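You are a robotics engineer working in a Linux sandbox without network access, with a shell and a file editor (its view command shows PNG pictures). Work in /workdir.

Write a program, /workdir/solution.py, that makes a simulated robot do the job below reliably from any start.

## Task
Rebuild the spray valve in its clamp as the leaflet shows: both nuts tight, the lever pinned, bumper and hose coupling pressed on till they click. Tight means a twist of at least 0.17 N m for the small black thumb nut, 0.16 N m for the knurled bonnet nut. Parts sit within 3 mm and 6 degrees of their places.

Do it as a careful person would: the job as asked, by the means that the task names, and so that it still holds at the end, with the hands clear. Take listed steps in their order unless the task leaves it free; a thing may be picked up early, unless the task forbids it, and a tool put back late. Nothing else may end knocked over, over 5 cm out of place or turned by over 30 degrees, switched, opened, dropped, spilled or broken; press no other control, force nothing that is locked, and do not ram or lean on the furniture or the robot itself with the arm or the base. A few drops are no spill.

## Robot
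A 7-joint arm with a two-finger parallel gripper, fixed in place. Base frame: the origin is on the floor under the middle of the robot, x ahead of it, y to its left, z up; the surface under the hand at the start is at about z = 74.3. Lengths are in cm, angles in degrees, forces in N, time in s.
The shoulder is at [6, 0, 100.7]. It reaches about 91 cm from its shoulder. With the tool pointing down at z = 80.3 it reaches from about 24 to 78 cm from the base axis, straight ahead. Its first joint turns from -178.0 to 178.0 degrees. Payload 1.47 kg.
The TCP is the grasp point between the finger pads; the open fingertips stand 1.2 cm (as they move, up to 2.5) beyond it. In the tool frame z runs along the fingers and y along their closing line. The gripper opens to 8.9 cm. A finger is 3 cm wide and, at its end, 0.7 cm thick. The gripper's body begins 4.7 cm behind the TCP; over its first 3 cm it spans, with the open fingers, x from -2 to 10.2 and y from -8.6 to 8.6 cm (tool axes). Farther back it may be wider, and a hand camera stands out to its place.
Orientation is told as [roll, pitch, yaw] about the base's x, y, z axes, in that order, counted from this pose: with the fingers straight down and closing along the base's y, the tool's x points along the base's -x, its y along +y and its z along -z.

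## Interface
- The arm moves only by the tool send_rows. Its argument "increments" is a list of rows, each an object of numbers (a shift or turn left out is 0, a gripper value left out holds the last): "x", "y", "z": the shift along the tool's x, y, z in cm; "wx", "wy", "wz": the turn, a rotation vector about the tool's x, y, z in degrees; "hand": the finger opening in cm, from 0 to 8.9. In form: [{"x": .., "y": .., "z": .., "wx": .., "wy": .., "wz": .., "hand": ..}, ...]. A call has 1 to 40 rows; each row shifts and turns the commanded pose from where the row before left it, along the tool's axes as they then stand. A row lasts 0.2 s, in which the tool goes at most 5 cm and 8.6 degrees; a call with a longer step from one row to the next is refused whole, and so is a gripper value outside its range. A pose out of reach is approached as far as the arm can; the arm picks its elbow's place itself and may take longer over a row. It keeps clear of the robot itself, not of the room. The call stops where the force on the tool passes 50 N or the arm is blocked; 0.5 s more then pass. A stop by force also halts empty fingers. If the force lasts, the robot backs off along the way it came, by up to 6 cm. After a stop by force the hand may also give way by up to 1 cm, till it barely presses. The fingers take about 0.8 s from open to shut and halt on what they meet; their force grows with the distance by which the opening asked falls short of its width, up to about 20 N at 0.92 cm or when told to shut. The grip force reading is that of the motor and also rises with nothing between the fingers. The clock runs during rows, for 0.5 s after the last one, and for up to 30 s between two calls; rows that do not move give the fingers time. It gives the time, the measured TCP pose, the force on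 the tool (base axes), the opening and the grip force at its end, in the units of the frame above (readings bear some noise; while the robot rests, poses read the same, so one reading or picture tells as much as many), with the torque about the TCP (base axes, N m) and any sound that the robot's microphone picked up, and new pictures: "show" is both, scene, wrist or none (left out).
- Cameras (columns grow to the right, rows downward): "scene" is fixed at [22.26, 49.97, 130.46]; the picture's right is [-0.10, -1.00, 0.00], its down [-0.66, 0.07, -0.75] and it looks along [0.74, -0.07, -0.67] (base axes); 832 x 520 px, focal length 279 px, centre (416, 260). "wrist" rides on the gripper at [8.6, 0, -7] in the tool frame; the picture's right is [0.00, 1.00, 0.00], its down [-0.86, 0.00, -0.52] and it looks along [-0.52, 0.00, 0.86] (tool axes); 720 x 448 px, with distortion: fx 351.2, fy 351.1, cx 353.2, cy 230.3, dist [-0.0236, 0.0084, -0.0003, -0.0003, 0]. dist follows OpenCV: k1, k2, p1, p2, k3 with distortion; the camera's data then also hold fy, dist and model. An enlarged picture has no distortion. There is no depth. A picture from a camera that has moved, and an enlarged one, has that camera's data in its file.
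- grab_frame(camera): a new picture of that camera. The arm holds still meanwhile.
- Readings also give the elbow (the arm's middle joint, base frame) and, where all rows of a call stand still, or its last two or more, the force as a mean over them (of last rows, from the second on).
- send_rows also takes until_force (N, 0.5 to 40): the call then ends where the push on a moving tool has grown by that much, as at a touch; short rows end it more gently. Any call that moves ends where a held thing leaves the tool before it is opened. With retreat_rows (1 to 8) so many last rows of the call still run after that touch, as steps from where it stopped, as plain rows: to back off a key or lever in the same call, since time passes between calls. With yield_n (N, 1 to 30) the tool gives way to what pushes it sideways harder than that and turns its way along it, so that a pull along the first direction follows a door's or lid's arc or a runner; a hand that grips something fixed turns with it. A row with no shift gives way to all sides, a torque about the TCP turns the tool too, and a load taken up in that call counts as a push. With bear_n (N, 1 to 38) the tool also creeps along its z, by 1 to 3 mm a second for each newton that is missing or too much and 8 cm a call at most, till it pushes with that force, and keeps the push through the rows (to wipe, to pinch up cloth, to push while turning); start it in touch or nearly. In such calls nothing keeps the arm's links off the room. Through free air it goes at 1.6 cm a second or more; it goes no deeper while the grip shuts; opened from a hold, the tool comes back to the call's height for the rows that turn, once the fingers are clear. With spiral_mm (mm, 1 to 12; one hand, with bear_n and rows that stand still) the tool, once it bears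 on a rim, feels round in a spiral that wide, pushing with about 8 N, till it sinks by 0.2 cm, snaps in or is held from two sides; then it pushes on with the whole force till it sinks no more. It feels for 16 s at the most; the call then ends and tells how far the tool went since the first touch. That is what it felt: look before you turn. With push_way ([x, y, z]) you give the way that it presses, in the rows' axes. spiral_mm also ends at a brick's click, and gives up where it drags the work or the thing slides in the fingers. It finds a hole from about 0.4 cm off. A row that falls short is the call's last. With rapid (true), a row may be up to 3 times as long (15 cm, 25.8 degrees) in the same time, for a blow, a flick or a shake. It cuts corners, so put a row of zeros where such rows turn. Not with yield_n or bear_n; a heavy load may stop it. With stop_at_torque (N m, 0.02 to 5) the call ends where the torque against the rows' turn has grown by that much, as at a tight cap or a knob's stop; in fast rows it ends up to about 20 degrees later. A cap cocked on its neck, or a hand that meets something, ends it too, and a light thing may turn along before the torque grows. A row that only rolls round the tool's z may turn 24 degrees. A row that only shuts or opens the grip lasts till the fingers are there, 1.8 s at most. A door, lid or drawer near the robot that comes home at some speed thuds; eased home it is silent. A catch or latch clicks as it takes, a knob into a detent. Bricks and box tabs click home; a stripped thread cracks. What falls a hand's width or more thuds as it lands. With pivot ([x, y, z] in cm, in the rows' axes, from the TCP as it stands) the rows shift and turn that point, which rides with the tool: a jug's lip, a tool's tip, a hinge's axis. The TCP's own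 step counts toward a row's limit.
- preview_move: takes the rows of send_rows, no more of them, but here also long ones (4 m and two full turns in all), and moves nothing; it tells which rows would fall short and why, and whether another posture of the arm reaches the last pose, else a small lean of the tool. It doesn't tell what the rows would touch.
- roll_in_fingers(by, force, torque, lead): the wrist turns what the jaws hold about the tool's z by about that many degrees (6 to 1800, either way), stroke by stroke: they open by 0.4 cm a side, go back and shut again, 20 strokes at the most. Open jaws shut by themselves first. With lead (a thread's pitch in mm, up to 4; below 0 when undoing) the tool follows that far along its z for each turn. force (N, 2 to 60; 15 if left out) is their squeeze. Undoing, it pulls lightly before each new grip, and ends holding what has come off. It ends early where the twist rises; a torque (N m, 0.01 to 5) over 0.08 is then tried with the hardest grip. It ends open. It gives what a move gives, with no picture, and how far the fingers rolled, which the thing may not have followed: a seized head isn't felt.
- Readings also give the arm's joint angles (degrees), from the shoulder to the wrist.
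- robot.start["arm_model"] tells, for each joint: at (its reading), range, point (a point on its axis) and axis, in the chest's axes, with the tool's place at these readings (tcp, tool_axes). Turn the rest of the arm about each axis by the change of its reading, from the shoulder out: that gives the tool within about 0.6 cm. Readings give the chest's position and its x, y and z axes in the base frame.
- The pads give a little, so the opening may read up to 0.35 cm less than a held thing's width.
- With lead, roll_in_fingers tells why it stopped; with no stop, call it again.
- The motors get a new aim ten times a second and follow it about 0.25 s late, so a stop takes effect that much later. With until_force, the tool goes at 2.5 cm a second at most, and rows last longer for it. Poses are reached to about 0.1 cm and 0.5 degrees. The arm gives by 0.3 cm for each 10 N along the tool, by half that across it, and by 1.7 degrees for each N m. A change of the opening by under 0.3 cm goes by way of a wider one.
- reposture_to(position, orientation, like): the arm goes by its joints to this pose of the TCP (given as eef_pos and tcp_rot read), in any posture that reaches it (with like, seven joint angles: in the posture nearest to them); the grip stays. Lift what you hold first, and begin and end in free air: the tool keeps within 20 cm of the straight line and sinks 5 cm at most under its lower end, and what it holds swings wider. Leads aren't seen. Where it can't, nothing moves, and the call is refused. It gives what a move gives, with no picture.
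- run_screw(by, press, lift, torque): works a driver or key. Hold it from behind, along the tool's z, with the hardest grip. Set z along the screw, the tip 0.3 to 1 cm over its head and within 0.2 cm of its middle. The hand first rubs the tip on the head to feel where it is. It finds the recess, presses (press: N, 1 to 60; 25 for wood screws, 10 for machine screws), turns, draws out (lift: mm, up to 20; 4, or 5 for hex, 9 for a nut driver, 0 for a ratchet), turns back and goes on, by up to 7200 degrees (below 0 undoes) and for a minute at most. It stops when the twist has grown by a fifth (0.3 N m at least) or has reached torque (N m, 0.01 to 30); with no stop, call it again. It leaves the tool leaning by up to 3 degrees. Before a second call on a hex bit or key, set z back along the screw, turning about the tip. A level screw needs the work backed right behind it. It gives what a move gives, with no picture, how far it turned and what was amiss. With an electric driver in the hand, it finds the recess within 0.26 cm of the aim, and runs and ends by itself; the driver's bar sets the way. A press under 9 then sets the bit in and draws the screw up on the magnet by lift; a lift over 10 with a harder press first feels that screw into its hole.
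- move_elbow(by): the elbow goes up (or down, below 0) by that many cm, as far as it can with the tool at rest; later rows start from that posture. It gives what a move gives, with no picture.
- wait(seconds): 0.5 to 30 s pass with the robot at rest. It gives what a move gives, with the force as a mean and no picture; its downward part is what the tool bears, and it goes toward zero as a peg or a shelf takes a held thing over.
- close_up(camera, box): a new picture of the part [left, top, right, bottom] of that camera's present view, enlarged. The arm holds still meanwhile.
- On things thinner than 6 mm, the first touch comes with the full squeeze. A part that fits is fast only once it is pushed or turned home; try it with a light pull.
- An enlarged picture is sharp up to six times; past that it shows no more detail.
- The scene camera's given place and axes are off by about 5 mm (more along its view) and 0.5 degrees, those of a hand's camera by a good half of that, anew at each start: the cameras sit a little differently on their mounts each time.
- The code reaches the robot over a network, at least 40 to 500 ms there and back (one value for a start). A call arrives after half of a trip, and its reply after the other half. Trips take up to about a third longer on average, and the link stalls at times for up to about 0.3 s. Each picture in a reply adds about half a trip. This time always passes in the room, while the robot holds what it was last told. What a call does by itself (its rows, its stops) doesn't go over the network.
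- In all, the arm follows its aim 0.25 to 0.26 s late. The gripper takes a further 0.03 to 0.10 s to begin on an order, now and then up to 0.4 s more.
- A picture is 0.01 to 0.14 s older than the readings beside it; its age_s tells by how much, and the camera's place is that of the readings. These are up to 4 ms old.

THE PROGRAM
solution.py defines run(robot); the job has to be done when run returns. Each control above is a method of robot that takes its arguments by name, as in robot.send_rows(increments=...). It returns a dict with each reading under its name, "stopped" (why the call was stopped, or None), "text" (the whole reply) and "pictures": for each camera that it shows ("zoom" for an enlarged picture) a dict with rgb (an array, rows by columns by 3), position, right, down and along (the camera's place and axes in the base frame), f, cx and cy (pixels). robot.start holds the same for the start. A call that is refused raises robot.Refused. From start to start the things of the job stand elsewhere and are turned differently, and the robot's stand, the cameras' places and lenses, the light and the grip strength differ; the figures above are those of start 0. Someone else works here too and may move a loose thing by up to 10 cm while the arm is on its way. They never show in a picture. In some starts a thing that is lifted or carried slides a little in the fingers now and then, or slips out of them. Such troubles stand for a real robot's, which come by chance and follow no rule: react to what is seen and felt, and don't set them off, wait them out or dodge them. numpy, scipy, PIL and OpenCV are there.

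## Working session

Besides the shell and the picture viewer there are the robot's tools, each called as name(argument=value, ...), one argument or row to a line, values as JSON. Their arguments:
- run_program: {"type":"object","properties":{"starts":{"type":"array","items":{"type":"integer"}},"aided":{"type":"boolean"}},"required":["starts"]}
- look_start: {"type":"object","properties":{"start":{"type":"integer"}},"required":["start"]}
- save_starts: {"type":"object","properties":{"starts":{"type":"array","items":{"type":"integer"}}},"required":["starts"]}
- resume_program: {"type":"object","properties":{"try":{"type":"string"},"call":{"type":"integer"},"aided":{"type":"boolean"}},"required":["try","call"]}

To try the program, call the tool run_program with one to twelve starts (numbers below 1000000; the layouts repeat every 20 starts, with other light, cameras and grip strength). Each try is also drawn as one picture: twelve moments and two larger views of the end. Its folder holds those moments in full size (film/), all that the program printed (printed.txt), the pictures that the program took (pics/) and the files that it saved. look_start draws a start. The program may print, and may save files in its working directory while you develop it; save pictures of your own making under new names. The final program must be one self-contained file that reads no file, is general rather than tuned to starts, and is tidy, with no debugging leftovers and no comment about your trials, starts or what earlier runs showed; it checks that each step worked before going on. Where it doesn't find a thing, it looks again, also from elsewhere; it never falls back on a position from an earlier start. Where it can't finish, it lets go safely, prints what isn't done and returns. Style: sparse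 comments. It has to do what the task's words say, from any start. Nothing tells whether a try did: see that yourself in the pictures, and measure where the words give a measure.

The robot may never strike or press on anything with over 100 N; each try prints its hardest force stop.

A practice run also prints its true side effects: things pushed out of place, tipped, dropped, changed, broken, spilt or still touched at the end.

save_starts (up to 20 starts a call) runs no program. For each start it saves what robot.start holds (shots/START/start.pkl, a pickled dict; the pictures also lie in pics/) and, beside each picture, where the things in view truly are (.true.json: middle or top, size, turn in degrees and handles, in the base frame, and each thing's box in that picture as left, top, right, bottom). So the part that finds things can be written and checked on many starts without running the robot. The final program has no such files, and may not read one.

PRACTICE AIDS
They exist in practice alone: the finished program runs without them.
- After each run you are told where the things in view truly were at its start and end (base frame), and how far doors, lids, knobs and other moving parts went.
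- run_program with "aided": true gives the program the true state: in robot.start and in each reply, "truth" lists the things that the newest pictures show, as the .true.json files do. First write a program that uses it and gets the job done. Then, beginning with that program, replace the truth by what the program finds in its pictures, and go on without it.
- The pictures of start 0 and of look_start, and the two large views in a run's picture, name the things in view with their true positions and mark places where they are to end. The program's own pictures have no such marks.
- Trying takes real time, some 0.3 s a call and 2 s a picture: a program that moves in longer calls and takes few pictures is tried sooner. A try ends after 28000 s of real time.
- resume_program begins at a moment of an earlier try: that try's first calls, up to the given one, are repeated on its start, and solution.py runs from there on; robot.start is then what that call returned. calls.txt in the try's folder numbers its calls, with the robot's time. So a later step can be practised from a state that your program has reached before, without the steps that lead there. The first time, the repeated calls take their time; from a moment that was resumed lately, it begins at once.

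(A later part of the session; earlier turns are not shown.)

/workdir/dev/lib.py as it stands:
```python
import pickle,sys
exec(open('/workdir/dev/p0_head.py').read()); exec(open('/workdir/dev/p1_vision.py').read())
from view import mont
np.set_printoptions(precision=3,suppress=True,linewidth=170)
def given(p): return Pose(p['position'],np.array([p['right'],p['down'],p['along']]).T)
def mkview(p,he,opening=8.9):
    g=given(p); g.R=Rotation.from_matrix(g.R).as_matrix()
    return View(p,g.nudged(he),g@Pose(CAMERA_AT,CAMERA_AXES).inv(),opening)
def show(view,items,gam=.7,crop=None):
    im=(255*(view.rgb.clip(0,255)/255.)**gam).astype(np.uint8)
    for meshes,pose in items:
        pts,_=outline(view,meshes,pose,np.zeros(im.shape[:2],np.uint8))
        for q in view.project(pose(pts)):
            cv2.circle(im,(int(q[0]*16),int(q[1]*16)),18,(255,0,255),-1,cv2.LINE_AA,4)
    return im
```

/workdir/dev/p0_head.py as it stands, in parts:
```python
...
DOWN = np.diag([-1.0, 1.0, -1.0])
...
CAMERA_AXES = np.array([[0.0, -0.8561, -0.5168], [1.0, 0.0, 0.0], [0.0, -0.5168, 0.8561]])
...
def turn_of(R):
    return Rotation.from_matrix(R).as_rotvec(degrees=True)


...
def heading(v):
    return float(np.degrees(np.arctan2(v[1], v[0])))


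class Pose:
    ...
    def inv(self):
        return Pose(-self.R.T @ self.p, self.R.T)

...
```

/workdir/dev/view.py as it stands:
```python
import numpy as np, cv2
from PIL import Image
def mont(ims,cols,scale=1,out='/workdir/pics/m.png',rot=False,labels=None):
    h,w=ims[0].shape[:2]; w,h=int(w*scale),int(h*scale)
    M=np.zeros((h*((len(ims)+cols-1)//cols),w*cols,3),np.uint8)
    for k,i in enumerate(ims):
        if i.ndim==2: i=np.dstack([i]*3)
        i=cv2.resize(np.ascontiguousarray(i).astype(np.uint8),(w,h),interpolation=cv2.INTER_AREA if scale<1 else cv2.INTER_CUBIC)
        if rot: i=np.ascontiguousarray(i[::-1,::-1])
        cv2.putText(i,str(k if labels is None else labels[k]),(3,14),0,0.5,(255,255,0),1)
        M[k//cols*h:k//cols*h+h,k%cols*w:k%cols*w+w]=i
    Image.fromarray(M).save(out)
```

```bash
cd /workdir; cat dev/base0.py; cat dev/m4.py; cat dev/e7.py
```

```text
import numpy as np, pickle, cv2
from scipy.spatial.transform import Rotation as Rot
R0=np.diag([-1.,1,-1])
def rz(a): return Rot.from_euler('z',a,degrees=True).as_matrix()
def ry(a): return Rot.from_euler('y',a,degrees=True).as_matrix()
def rx(a): return Rot.from_euler('x',a,degrees=True).as_matrix()
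class Arm:
    def __init__(s,robot):
        s.r=robot; s.upd(robot.start); s.n=0
    def upd(s,r):
        if 'eef_pos' in r:
            s.last=r; s.p=np.array(r['eef_pos'],float); s.R=Rot.from_euler('xyz',r['tcp_rot'],degrees=True).as_matrix()@R0
        return r
    def rows(s,p,R=None,step=4.5,turn=8,p0=None,R0_=None):
        p0=s.p if p0 is None else p0; Ra=s.R if R0_ is None else R0_
        R=Ra if R is None else R
        d=np.asarray(p,float)-p0; w=Rot.from_matrix(Ra.T@R).as_rotvec(degrees=True)
        n=max(1,int(np.ceil(max(np.linalg.norm(d)/step,np.linalg.norm(w)/turn))))
        out=[];Rc=Ra;dR=Rot.from_rotvec(w/n,degrees=True).as_matrix()
        for i in range(n):
            t=Rc.T@d/n
            out.append(dict(x=float(t[0]),y=float(t[1]),z=float(t[2]),wx=float(w[0]/n),wy=float(w[1]/n),wz=float(w[2]/n)))
            Rc=Rc@dR
        return out
    def go(s,p,R=None,hand=None,step=4.5,turn=8,**kw):
        rows=s.rows(p,R,step,turn)
        if hand is not None: rows[0]['hand']=hand
        for i in range(0,len(rows),40):
            r=s.upd(s.r.send_rows(increments=rows[i:i+40],**kw))
        if r['stopped']: print('go',np.round(p,2),'->',r['eef_pos'],r['tcp_rot'],r['contact_force'],r['stopped'],r['joint angles'])
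        return r
    def zoom(s,box,cam='wrist',tag=''):
        r=s.r.close_up(camera=cam,box=box)
        return r['pictures']['zoom']
    def frame(s,cam='wrist'):
        return s.r.grab_frame(camera=cam)['pictures'][cam]
def truth(r): return {t['name']:t for t in r['truth']}
CP=np.array([8.6,0,-7.]); CA=np.array([-0.5165,0,0.8563])
def cam_pose(target,dist,R):
    return np.asarray(target)-R@CA*dist-R@CP
def proj(pic,P):
    d=np.asarray(P,float)-pic['position']; z=d@pic['along']
    return np.stack([pic['cx']+pic['f']*(d@pic['right'])/z, pic['cy']+pic.get('fy',pic['f'])*(d@pic['down'])/z],-1)
def zoom_at(a,fr,P,half):
    c=proj(fr,P); h=half*fr['f']/np.linalg.norm(P-fr['position']); 
    c=[np.clip(c[0],h*1.607+.01,719.99-h*1.607),np.clip(c[1],h+.01,447.99-h)]
    return a.zoom([float(c[0]-h*1.607),float(c[1]-h),float(c[0]+h*1.607),float(c[1]+h)])
def yaw_path(a,p,yaw,tilt,hand=None,extra=2):
    # go to Rz(yaw)*tilt*R0 turning the way joint 7 allows
    x=a.R@np.array([0,1.,0]); y0=np.degrees(np.arctan2(-x[0],x[1]))
    az0=np.degrees(np.arctan2(a.p[1],a.p[0]-6)); az1=np.degrees(np.arctan2(p[1],p[0]-6))
    j7=a.last['joint angles'][6]
    psi0=(y0-az0)%360; psi0+=360*round((180-j7-psi0)/360)
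    psi1=(yaw-az1)%360
    dy=(psi1+az1)-(psi0+az0)
    T0=rz(-y0)@a.R@R0; w=Rot.from_matrix(tilt@T0.T).as_rotvec(degrees=True)
    n=int(np.ceil(max(1,np.linalg.norm(p-a.p)/4.5,(abs(dy)+np.linalg.norm(w))/8)))
    rows=[];pc,Rc=a.p,a.R
    for i in range(1,n+1):
        pn=a.p+(p-a.p)*i/n; Rn=rz(y0+dy*i/n)@Rot.from_rotvec(w*i/n,degrees=True).as_matrix()@T0@R0
        rows+=a.rows(pn,Rn,5,8.6,pc,Rc); pc,Rc=pn,Rn
    if hand is not None: rows[0]['hand']=hand
    rows+=[{}]*extra
    for i in range(0,len(rows),40): r=a.upd(a.r.send_rows(increments=rows[i:i+40]))
    if r['stopped']: print('yp',np.round(p,1),'->',r['eef_pos'],r['tcp_rot'],r['stopped'],r['joint angles'])
def save(name,obj): pickle.dump(obj,open(name,'wb'))
from lib import *
RING=[lathe([(0.925,-0.6),(0.925,-0.05),(0.87,0),(0.76,0),(0.64,-0.12),(0.64,-0.6)])]
NIP=[lathe([(0,-1.2),(0.63,-1.2),(0.63,-0.15),(0.5,0),(0,0)])]; TUBE=[tube(0,.78,-9,-1.2,.06)]
def pts(x):
    a=np.radians(45+90*np.arange(4)); 
    return Pose(x[:3],turn([0,0,x[3]]))(np.r_[np.c_[x[4]*np.cos(a),x[4]*np.sin(a),0*a],[[x[5],0,x[6]],[x[7],x[9],x[8]]]])
def solve(D,x,tol):
    obs=[]
    V=Pose(x[:3],turn([0,0,x[3]])); he=x[10:16]; P=pts(x)
    for i,d in enumerate(D):
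        v=mkview(d['zs'][0],he)
        for q in dark_spots(v,V.p,0.18):
            e=np.linalg.norm(v.project(P[:4])-q,axis=1)/v.scale(V.p)
            if e.min()<tol: obs.append((i,d['zs'][0],e.argmin(),q))
        v=mkview(d['zs'][2],he)
        f=fit_outline([v],[('brass',RING,[])],Pose(P[4]),[.3,.3,.3,0,0,0],reach=tol)
        v2=mkview(d['zs'][3],he)
        g=fit_outline([v2],[('brass',NIP,TUBE)],along(P[5],V.R[:,0]),[.3,.3,.3,0,0,0],reach=tol)
        if f.quality>.6 and f.length>6: obs.append((i,d['zs'][2],4,v.project(f.pose.p)))
        if g.quality>.6 and g.length>2.5: obs.append((i,d['zs'][3],5,v2.project(g.pose.p)))
    def res(x):
        P=pts(x); r=[]
        for i,p,k,q in obs:
            c=given(p).nudged(x[10:16]); t=(P[k]-c.p)@c.R
            r.append((np.array([p['cx'],p['cy']])-.5+p['f']*(1+x[16])*t[:2]/t[2]-q)/p['f']*t[2]*10*(.5 if k<4 else 1))
        return np.concatenate(r+[[x[16]*W]])
    for W in (1,1e5):
        s=least_squares(res,x,loss='soft_l1',f_scale=.2); print(len(obs),s.x,np.sqrt(np.mean(s.fun**2)))
    print(np.sqrt(np.diag(np.linalg.inv(s.jac.T@s.jac)))*.12)
    return s.x
if __name__=='__main__':
    D=pickle.load(open('../runs/011_start1/data.pkl','rb'))
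    H=np.array([49.7,25.7,74.3])+turn([0,0,45])@[8.5,29.6,7.3]
    x=np.r_[H,-45,.8,10,-.75,20.4,-2.93,0,np.zeros(7)]
    for t in (.55,.3,.3): x=solve(D,x,t)
    np.save('x1.npy',x); print(turn([0,0,-45])@(x[:3]-[49.7,25.7,74.3]))
    D=pickle.load(open('../runs/008_start6/data.pkl','rb'))
    x=np.array([56.872,-12.395,81.631,-89.951,0.796,9.95,-0.742,20.311,-2.929,0.007,-0.027,-0.054,0.847,-0.207,-0.056,-0.038,0])
    x=solve(D,x,.3); np.save('x6.npy',x)
    C=pickle.load(open('../runs/011_start1/coup.pkl','rb'))
    mont([c['z']['rgb'] for c in C],3,.8,rot=True)
def run(robot):
    a=Arm(robot)
    T=truth(robot.start); sl=T['grip sleeve']
    M=rz(sl['yaw']); o=np.array([*sl['centre'][:2],74.3])
    W=lambda u,v,z: o+M@np.array([u,v,z],float)
    data=[]
    for yaw,pitch,d,off in [(30,-30,19,(0,0)),(90,10,17,(0,-5)),(90,10,17,(9,-5)),(90,10,17,(-9,-5)),(180,15,17,(0,5)),(180,15,17,(0,-14)),(180,15,17,(4,-5)),(180,15,17,(-4,-5)),(180,15,30,(0,-5)),(270,0,17,(0,-4)),(270,0,17,(9,-4)),(270,0,17,(-9,-4)),(270,-25,24,(0,-4)),(330,-25,20,(0,-4))]:
        R=M@rz(yaw)@ry(pitch)@R0
        tgt=W(8.5+off[0],27+off[1],8)
        yaw_path(a,cam_pose(tgt,d,R),sl['yaw']+yaw,ry(pitch))
        a.upd(robot.wait(seconds=0.5))
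        fr=a.zoom([0,0,720,448])
        zs=[zoom_at(a,fr,W(8.5,v,z),2.6) for v,z in ((29.6,7.5),(24,8.7),(19.6,6.5),(9.5,4.3))]
        data.append(dict(last={k:a.last[k] for k in ('eef_pos','tcp_rot','joint angles')},fr=fr,zs=zs))
    save('data.pkl',data)
    a.go(a.p+[0,0,6])
    data=[]
    for yaw,pitch,d in [(270,-25,16),(180,20,16),(90,-25,16)]:
        R=M@rz(yaw)@ry(pitch)@R0; tgt=np.array(T['hose coupling']['centre'])
        yaw_path(a,cam_pose(tgt,d,R)+[0,0,10],sl['yaw']+yaw,ry(pitch))
        a.go(cam_pose(tgt,d,R),R); a.upd(robot.wait(seconds=0.5)); fr=a.zoom([0,0,720,448]); data.append(dict(fr=fr,z=zoom_at(a,fr,tgt,2.2)))
    save('coup.pkl',data)
```

View /workdir/start0/pics/000_scene.png

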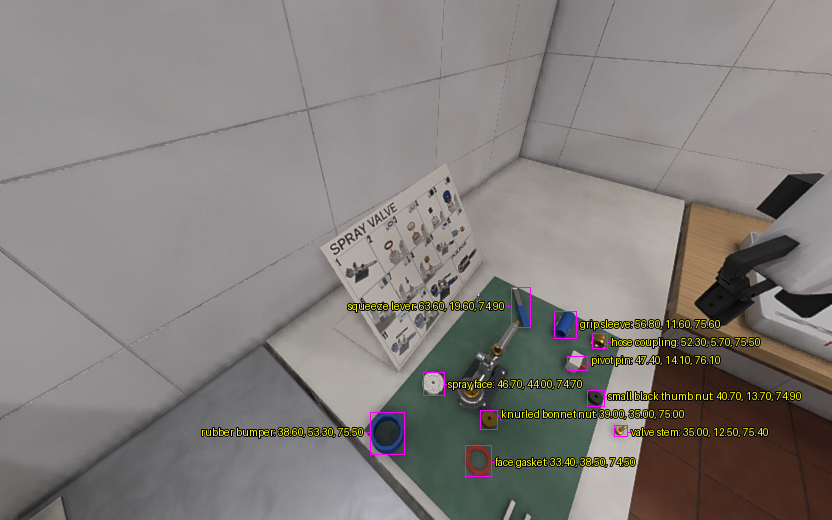

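View /workdir/start0/pics/000_wrist.png

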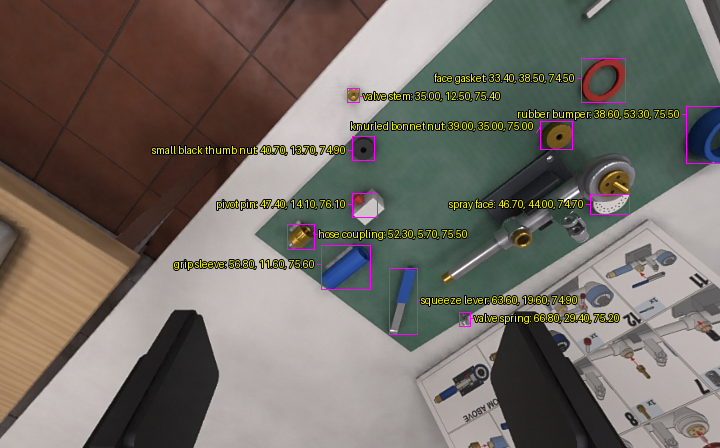

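```bash
cd /workdir; cat shots/0/pics/000_scene.true.json | head -c 5000; ls shots/0 shots/0/pics; python3 -c "
import pickle
s=pickle.load(open('shots/0/start.pkl','rb'))
print(s.keys()); print(s['arm_model']); print(s['text'])
"; ls runs/009_start6 runs/009_start6/pics | head -60
```

```text
{"time_s": 0.0, "things": [{"name": "face gasket", "centre": [33.4, 38.5, 74.5], "size": [4.2, 4.2, 0.5], "yaw": -72.0, "tilt": 0, "foot_top_z": [74.3, 74.8], "box": [465, 445, 491, 476]}, {"name": "spray face", "centre": [46.7, 44.0, 74.7], "size": [4.2, 4.2, 0.9], "yaw": -87.0, "tilt": 0, "foot_top_z": [74.3, 75.2], "box": [423, 372, 444, 395]}, {"name": "valve spring", "centre": [66.8, 29.4, 75.2], "size": [1.2, 1.2, 1.8], "yaw": 121.0, "tilt": 0, "foot_top_z": [74.3, 76.1]}, {"name": "valve stem", "centre": [35.0, 12.5, 75.4], "size": [1.2, 1.2, 2.8], "yaw": 58.0, "tilt": 0, "foot_top_z": [74.0, 76.8], "box": [614, 425, 627, 436]}, {"name": "grip sleeve", "centre": [56.8, 11.6, 75.6], "size": [2.7, 2.7, 6.8], "yaw": 45.0, "tilt": 90, "foot_top_z": [74.3, 77.0], "box": [554, 311, 576, 338]}, {"name": "squeeze lever", "centre": [63.6, 19.6, 74.9], "size": [12.8, 1.6, 1.2], "yaw": 173.0, "tilt": 0, "foot_top_z": [74.3, 75.5], "box": [511, 287, 530, 327]}, {"name": "pivot pin", "centre": [47.4, 14.1, 76.1], "size": [1.2, 1.2, 3.7], "yaw": -45.0, "tilt": 90, "foot_top_z": [75.4, 76.7], "box": [567, 356, 587, 370]}, {"name": "small black thumb nut", "centre": [40.7, 13.7, 74.9], "size": [2.5, 2.5, 1.2], "yaw": -33.0, "tilt": 0, "foot_top_z": [74.3, 75.5], "box": [587, 390, 604, 406]}, {"name": "rubber bumper", "centre": [38.6, 53.3, 75.5], "size": [5.7, 5.7, 2.5], "yaw": 161.0, "tilt": 0, "foot_top_z": [74.3, 76.8], "box": [370, 412, 404, 454]}, {"name": "knurled bonnet nut", "centre":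 [39.0, 35.0, 75.0], "size": [2.8, 2.8, 1.4], "yaw": 99.0, "tilt": 0, "foot_top_z": [74.3, 75.7], "box": [480, 410, 497, 429]}, {"name": "hose coupling", "centre": [52.3, 5.7, 75.5], "size": [2.4, 2.4, 3.1], "yaw": -135.0, "tilt": 90, "foot_top_z": [74.3, 76.7], "box": [592, 333, 607, 348]}]}shots/0:
pics
start.pkl

shots/0/pics:
000_scene.json
000_scene.png
000_scene.true.json
000_wrist.json
000_wrist.png
000_wrist.true.json
dict_keys(['stopped', 'text', 'time', 'eef_pos', 'tcp_rot', 'contact_force', 'moment', 'grip_width', 'gripper_force', 'joint angles', 'elbow', 'chest position', 'chest axes', 'pictures', 'arm_model'])
{'at': [66.78, -34.86, -32.45, 125.22, -17.92, 85.46, -139.31], 'range': [[-175.0, 175.0], [-116.0, 118.0], [-175.0, 175.0], [-3.0, 181.0], [-175.0, 175.0], [-95.0, 178.0], [-175.0, 175.0]], 'point': [[6.0, 0.0, 0.0], [6.0, 0.0, 0.0], [-0.6, -15.39, 24.04], [3.42, -13.16, 26.57], [31.3, 7.68, 31.21], [31.3, 7.68, 31.21], [37.07, 12.63, 21.51]], 'axis': [[0.0, 0.0, 1.0], [-0.919, 0.3943, 0.0], [-0.2254, -0.5253, 0.8206], [-0.602, 0.7373, 0.3066], [0.7558, 0.65, -0.0792], [-0.6521, 0.7582, -0.0001], [0.0001, -0.0001, -1.0]], 'slides': [False, False, False, False, False, False, False], 'tcp': [37.07, 12.63, 6.53], 'tool_axes': [[-1.0, 0.0, -0.0001], [0.0, 1.0, -0.0001], [0.0001, -0.0001, -1.0]]}
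time: 0.0
eef_pos: [37.06, 12.63, 107.24]
tcp_rot: [0.0, 0.0, 0.0]
contact_force: [0.1, -0.3, 0.7]
moment: [0.0, -0.01, 0.0]
grip_width: 8.87
gripper_force: 0.1
joint angles: [66.8, -34.9, -32.4, 125.2, -17.9, 85.5, -139.3]
elbow: [3.5, -13.0, 127.3]
chest position: [-0.01, 0.01, 100.71]
chest axes: [[1.0, 0.0, 0.0], [0.0, 1.0, 0.0], [0.0, 0.0, 1.0]]
runs/009_start6:
calls.txt
data.pkl
film
film.png
pics
printed.txt
solution.py

runs/009_start6/pics:
000_scene.json
000_scene.png
000_wrist.json
000_wrist.png
006_zoom.json
006_zoom.png
007_zoom.json
007_zoom.png
011_zoom.json
011_zoom.png
012_zoom.json
012_zoom.png
018_zoom.json
018_zoom.png
019_zoom.json
019_zoom.png
023_zoom.json
023_zoom.png
024_zoom.json
024_zoom.png
030_zoom.json
030_zoom.png
031_zoom.json
031_zoom.png
035_zoom.json
035_zoom.png
036_zoom.json
036_zoom.png
042_zoom.json
042_zoom.png
043_zoom.json
043_zoom.png
047_zoom.json
047_zoom.png
048_zoom.json
048_zoom.png
051_zoom.json
051_zoom.png
052_zoom.json
052_zoom.png
056_zoom.json
056_zoom.png
057_zoom.json
057_zoom.png
063_zoom.json
063_zoom.png
064_zoom.json
064_zoom.png
068_zoom.json
068_zoom.png
```

```bash
cd /workdir; ls pics; ls runs/003_start1/pics runs/004_start6/pics runs/005_start6/pics | head -80; cat dev/m6.py; cd dev; python3 -c "
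from lib import *
D=pickle.load(open('../runs/011_start1/data.pkl','rb'))
mont([d['fr']['rgb'] for d in D[:12]],3,.8)
"
```

```text
all_scene.png
all_wrist.png
m.png
m2.png
runs/003_start1/pics:
000_scene.json
000_scene.png
000_wrist.json
000_wrist.png
001_zoom.json
001_zoom.png
002_zoom.json
002_zoom.png
003_zoom.json
003_zoom.png
004_zoom.json
004_zoom.png
005_zoom.json
005_zoom.png
006_zoom.json
006_zoom.png

runs/004_start6/pics:
000_scene.json
000_scene.png
000_wrist.json
000_wrist.png
002_wrist.json
002_wrist.png
003_zoom.json
003_zoom.png
004_zoom.json
004_zoom.png
006_wrist.json
006_wrist.png
007_zoom.json
007_zoom.png
008_zoom.json
008_zoom.png
009_zoom.json
009_zoom.png
010_zoom.json
010_zoom.png
011_zoom.json
011_zoom.png
012_zoom.json
012_zoom.png
013_zoom.json
013_zoom.png
014_zoom.json
014_zoom.png
015_zoom.json
015_zoom.png

runs/005_start6/pics:
000_scene.json
000_scene.png
000_wrist.json
000_wrist.png
004_wrist.json
004_wrist.png
005_zoom.json
005_zoom.png
006_zoom.json
006_zoom.png
007_zoom.json
007_zoom.png
008_zoom.json
008_zoom.png
014_wrist.json
014_wrist.png
015_zoom.json
015_zoom.png
016_zoom.json
016_zoom.png
017_zoom.json
017_zoom.png
018_zoom.json
018_zoom.png
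024_wrist.json
024_wrist.png
025_zoom.json
025_zoom.png
026_zoom.json
from lib import *
P=pickle.load(open('../runs/009_start6/data.pkl','rb'))
he=np.array([-0.023,-0.047,0.745,-0.2,-0.06,-0.05])
C=pickle.load(open('../runs/011_start1/coup.pkl','rb')); he1=np.load('x1.npy')[10:16]
def run(name,views,colour,mk,x0,pose,slack):
    x=np.array(x0,float)
    def score(x,pose):
        m=mk(x); s=[]
        for v in views:
            pts,n=outline(v,m,pose,v.hand_mask()); px=v.project(pose(pts))
            o,st=find_edges(v.colour(colour),px,n,7); o/=v.scale(pose.p)
            s.append(np.where(st>.03,np.minimum(o**2,.03**2),.03**2))
        return np.sqrt(np.concatenate(s).mean())
    pose=fit_outline(views,[(colour,mk(x),[])],pose,slack).pose
    best=score(x,pose)
    for st in (.04,.02,.02,.01,.01):
        for k in range(len(x)):
            for sg in (1,-1):
                while True:
                    y=x.copy(); y[k]+=sg*st
                    p2=fit_outline(views,[(colour,mk(y),[])],pose,slack,reach=.06).pose; s=score(y,p2)
                    if s<best-1e-5: x,best,pose=y,s,p2
                    else: break
    print(name,x,'pose',pose.p,pose.axis,'rms',round(best,4))
    return [show(v,[(mk(x),pose)]) for v in views]
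V=lambda n,ks=None:[mkview(d['z'],he) for i,d in enumerate(P[n]) if ks is None or i in ks]
S=[.3,.3,.3,0,0,0]; ims=[]
ims+=run('gasket',V('face gasket'),'red',lambda x:[tube(x[0],x[1],0,x[2],x[3],x[4])],[1.4,2.1,.5,.05,.08],Pose([46.7,-8.4,74.3]),S)
ims+=run('bumper',V('rubber bumper'),'blue',lambda x:[tube(x[0],x[1],0,x[2],x[3],x[4])],[2.25,2.85,2.5,.05,.15],Pose([61.8,-1.8,74.3]),S)
ims+=run('thumb',V('small black thumb nut'),'black',lambda x:[tube(0,x[0],0,x[1])],[1.22,1.2],Pose([34.5,-9.3,74.0]),S)
ims+=run('stem',V('valve stem'),'brass',lambda x:[tube(0,x[0],0,x[1],.07),tube(0,x[2],.5,x[3],x[4])],[.6,.9,.3,2.8,.1],Pose([32.6,-39.2,74.0]),S)
ims+=run('sleeve',V('grip sleeve'),'blue',lambda x:[tube(.85,x[0],-x[1],x[1])],[1.33,3.4],along([48.4,-42,75.62],Y),[.3,.3,.3,3,3,0])
ims+=run('pin',V('pivot pin',(0,2,3)),'red',lambda x:[lathe([(0,0),(x[0]-x[2],0),(x[0],x[2]),(x[0],x[1]),(0,x[1])])],[.6,1,.1],along([41.75,-33.5,76.08],X),[.3,.3,.3,3,3,0])
ims+=run('coup',[mkview(c['z'],he1) for c in C],'brass',lambda x:[lathe([(0,0),(x[0]-x[2],0),(x[0],x[2]),(x[0],x[1]),(0,x[1])])],[1.18,2.3,.15],along(np.array([45.2,19.8,75.5])+turn([0,0,45])@[0,-.75,0],turn([0,0,45])@Y),[.3,.3,.3,3,3,0])
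mont(ims,5,.52,rot=True)
v=V('spray face')[0]; q=dark_spots(v,np.array([67.8,-19.6,75.2]),.075); w=v.on_level(q,75.17); print(len(q),w.mean(0),np.sort(np.linalg.norm(w-w.mean(0),axis=1)))
```

View /workdir/pics/m.png

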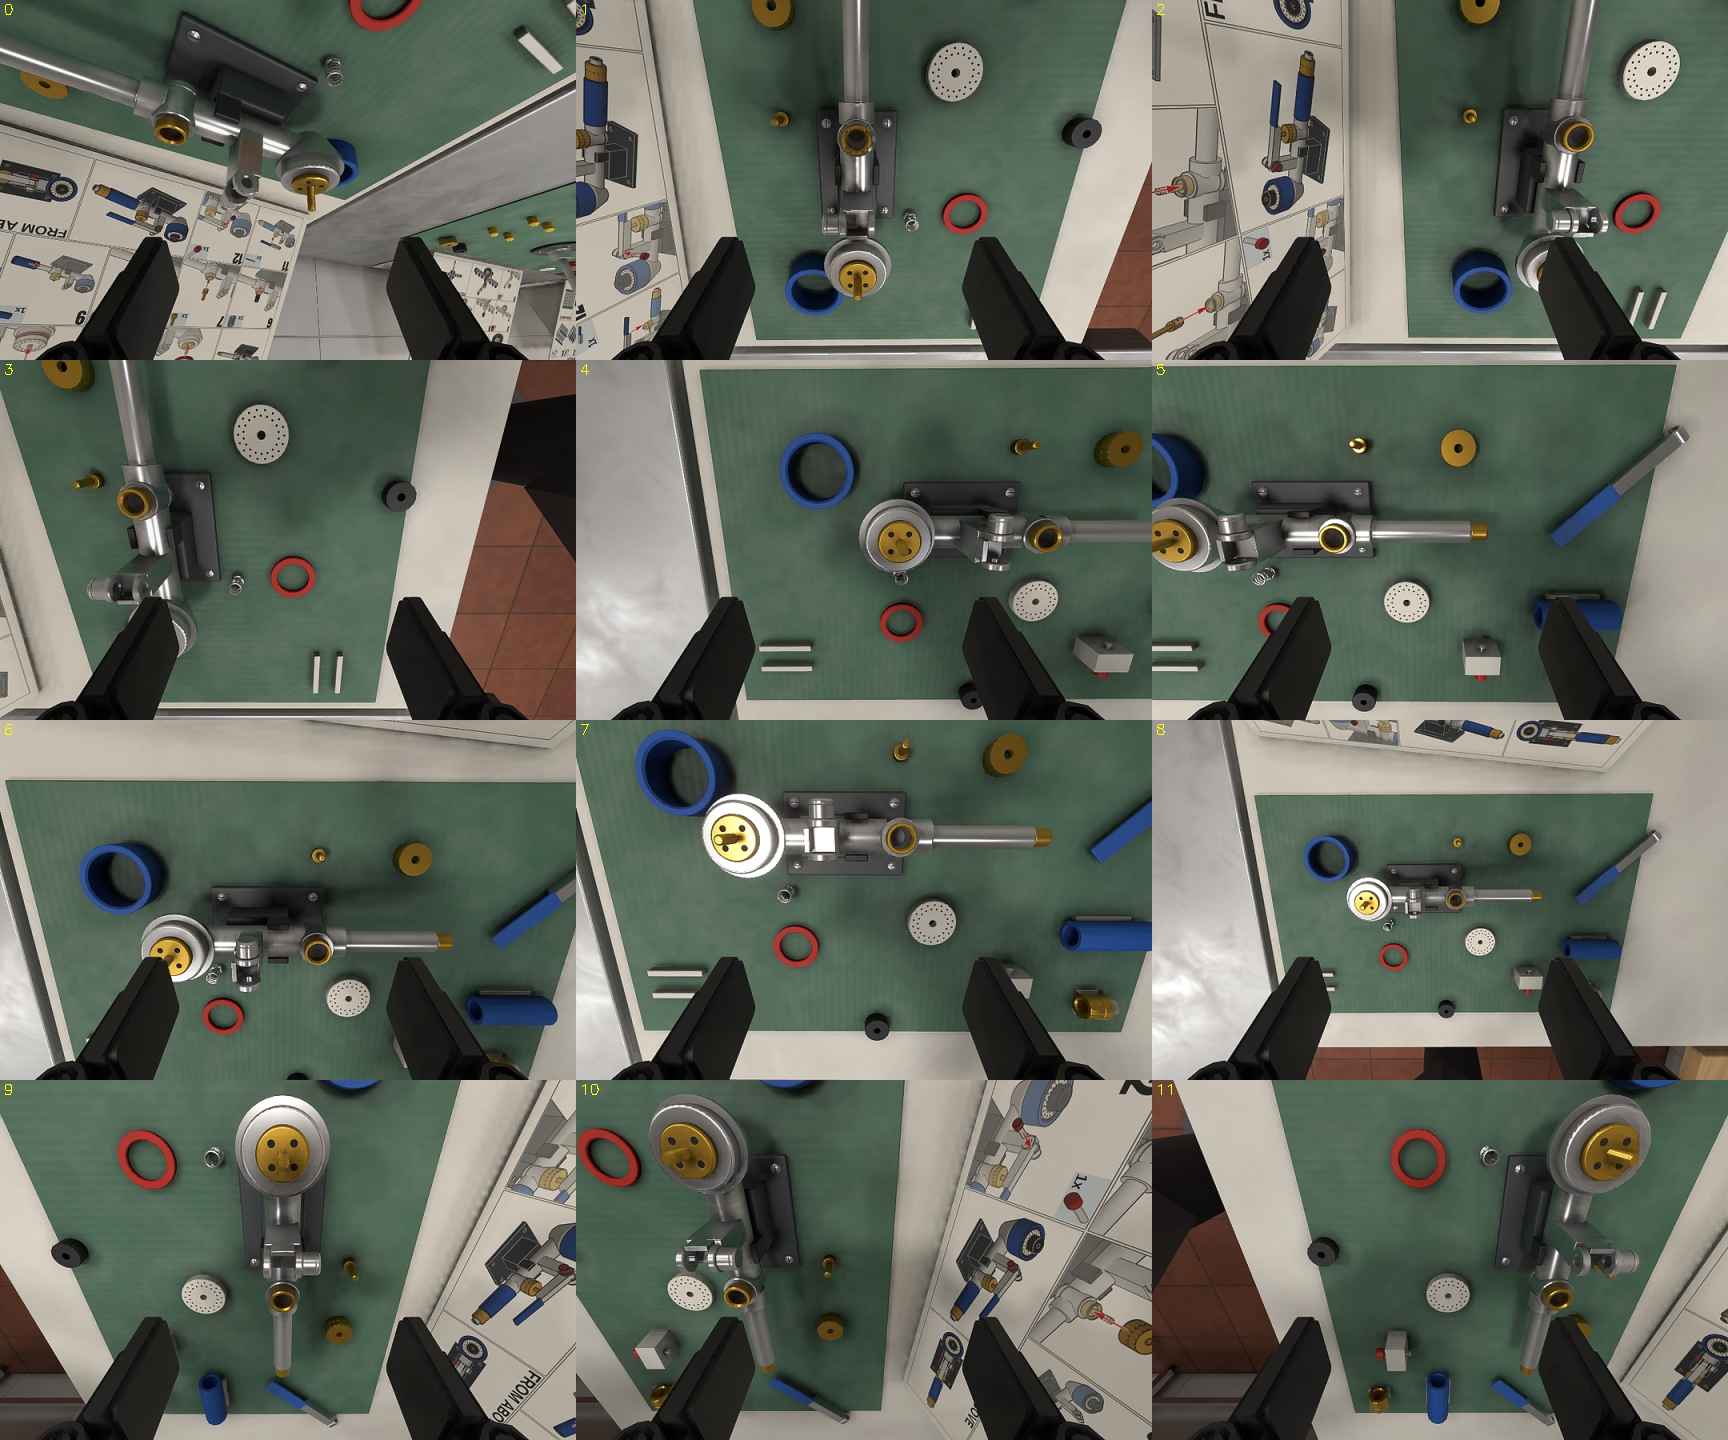

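```bash
cd /workdir/dev; cat > c2.py <<'E'
from lib import *
import json
for k in range(20):
    s=pickle.load(open(f'../shots/{k}/start.pkl','rb'))
    R=Rotation.from_euler('xyz',s['tcp_rot'],degrees=True).as_matrix()@DOWN
    T=Pose(s['eef_pos'],R); p=s['pictures']['wrist']; m=T.inv()@given(p)
    th={}
    for c in ('scene','wrist'):
        for t in json.load(open(f'../shots/{k}/pics/000_{c}.true.json'))['things']: th[t['name']]=t
    r=[np.hypot(t['centre'][0]-6,t['centre'][1]) for t in th.values()]
    az=[heading([t['centre'][0]-6,t['centre'][1]]) for t in th.values()]
    print(k,m.p,turn_of(CAMERA_AXES.T@m.R).round(2),p['f'],p['rgb'].shape,'r %.0f..%.0f az %.0f..%.0f'%(min(r),max(r),min(az),max(az)),len(th),s['eef_pos'],s['tcp_rot'],np.round(s['pictures']['scene']['position'],0))
print({k:v for k,v in p.items() if k!='rgb'})
D=pickle.load(open('../runs/011_start1/data.pkl','rb')); print({k:v for k,v in D[0]['fr'].items() if k!='rgb'})
E
python3 c2.py
```

```text
0 [ 8.61 -0.1  -6.89] [ 0.02 -0.04  0.02] 351.2 (448, 720, 3) r 32..68 az 7..59 11 [37.06, 12.63, 107.24] [0.0, 0.0, 0.0] [ 22.  50. 130.]
1 [ 8.55  0.06 -6.89] [-0.    0.07  0.03] 351.2 (448, 720, 3) r 40..66 az 27..65 11 [37.9, 9.77, 110.57] [0.0, 0.0, 0.0] [ 22.  65. 130.]
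2 [ 8.59  0.05 -6.91] [-0.    0.05 -0.06] 351.2 (448, 720, 3) r 38..70 az -51..32 11 [40.35, 4.28, 103.46] [0.0, 0.0, 0.0] [  5. -65. 146.]
3 [ 8.6 -0.1 -6.9] [-0.01 -0.02 -0.03] 351.2 (448, 720, 3) r 40..77 az -36..9 11 [22.87, -28.97, 111.92] [0.0, 0.0, 0.0] [ 40.  50. 130.]
4 [ 8.59  0.11 -6.87] [-0.11  0.08  0.02] 351.2 (448, 720, 3) r 42..71 az 5..47 11 [43.27, 17.83, 102.31] [0.0, 0.0, 0.0] [ 22.  50. 130.]
5 [ 8.56 -0.04 -6.9 ] [ 0.03 -0.02  0.05] 351.2 (448, 720, 3) r 33..81 az 18..66 12 [37.48, 36.38, 111.87] [0.0, 0.0, 0.0] [  5.  65. 146.]
6 [ 8.67  0.1  -6.87] [-0.04  0.04 -0.09] 351.2 (448, 720, 3) r 30..75 az -56..4 11 [38.94, -29.79, 112.01] [0.0, 0.0, 0.0] [ 22.  50. 130.]
7 [ 8.63 -0.07 -6.91] [-0.01  0.   -0.05] 351.2 (448, 720, 3) r 45..72 az 9..53 11 [45.99, -8.62, 104.38] [0.0, 0.0, 0.0] [  5.  50. 130.]
8 [ 8.71  0.05 -6.89] [ 0.05 -0.04  0.04] 351.2 (448, 720, 3) r 48..74 az 16..63 11 [20.21, 33.4, 105.86] [0.0, 0.0, 0.0] [ 40.  65. 130.]
9 [ 8.53  0.09 -6.87] [-0.03  0.03  0.02] 351.2 (448, 720, 3) r 39..80 az 2..42 11 [40.23, -19.05, 104.27] [0.0, 0.0, 0.0] [  5.  50. 131.]
10 [ 8.66 -0.07 -6.88] [ 0.06 -0.03 -0.07] 351.2 (448, 720, 3) r 32..65 az -59..-8 11 [37.56, -27.06, 112.94] [0.0, 0.0, 0.0] [ 22. -65. 146.]
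11 [ 8.7   0.1  -6.86] [-0.   -0.05  0.08] 351.2 (448, 720, 3) r 32..82 az 7..96 14 [21.62, 46.8, 103.27] [0.0, 0.0, 0.0] [  5. -50. 131.]
12 [ 8.53  0.03 -6.86] [-0.01  0.09 -0.11] 351.2 (448, 720, 3) r 43..78 az 16..64 11 [33.16, 34.49, 102.43] [0.0, 0.0, 0.0] [ 22.  65. 146.]
13 [ 8.74   0.035 -6.85 ] [ 0.08  0.   -0.02] 351.2 (448, 720, 3) r 41..80 az -53..-14 11 [16.23, -46.68, 108.33] [0.0, 0.0, 0.1] [ 40.  50. 131.]
14 [ 8.64 -0.08 -6.89] [-0.01  0.09 -0.07] 351.2 (448, 720, 3) r 40..77 az 5..44 11 [44.0, -14.3, 105.7] [0.0, 0.0, 0.0] [  5.  65. 146.]
15 [ 8.57  0.08 -6.86] [ 0.   -0.02  0.08] 351.2 (448, 720, 3) r 42..70 az 1..52 11 [36.93, 13.01, 108.7] [0.0, 0.0, 0.0] [ 22.  50. 146.]
16 [ 8.688 -0.007 -6.915] [0.03 0.06 0.09] 351.2 (448, 720, 3) r 28..67 az -51..-1 11 [22.63, -42.19, 112.37] [-0.1, -0.1, 0.1] [ 40. -65. 146.]
17 [ 8.54  0.08 -6.84] [-0.09  0.07 -0.06] 351.2 (448, 720, 3) r 41..63 az 9..54 9 [44.85, -11.32, 106.53] [0.0, 0.0, 0.0] [ 22. -50. 131.]
18 [ 8.71  0.02 -6.89] [-0.01 -0.06 -0.13] 351.2 (448, 720, 3) r 35..66 az -35..24 11 [38.53, 25.62, 107.31] [0.0, 0.0, 0.0] [ 40. -65. 146.]
19 [ 8.66  0.06 -6.89] [-0.08  0.04 -0.14] 351.2 (448, 720, 3) r 37..67 az -57..-20 11 [43.18, 0.73, 112.92] [0.0, 0.0, 0.0] [ 40.  65. 130.]
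{'position': array([ 34.52,   0.79, 119.81]), 'right': array([-0.002,  1.   , -0.001]), 'down': array([0.855, 0.002, 0.518]), 'along': array([ 0.518,  0.001, -0.855]), 'f': 351.2, 'cx': 353.2, 'cy': 230.3, 'fy': 351.1, 'dist': array([-0.024,  0.008, -0.   , -0.   ,  0.   ]), 'model': 'radial', 'age_s': 0.022}
{'position': array([32.43, 34.72, 91.33]), 'right': array([-0.967,  0.254,  0.003]), 'down': array([0.124, 0.462, 0.878]), 'along': array([ 0.222,  0.85 , -0.478]), 'f': 345.3, 'cx': 352.8, 'cy': 230.4, 'age_s': 0.04}
```

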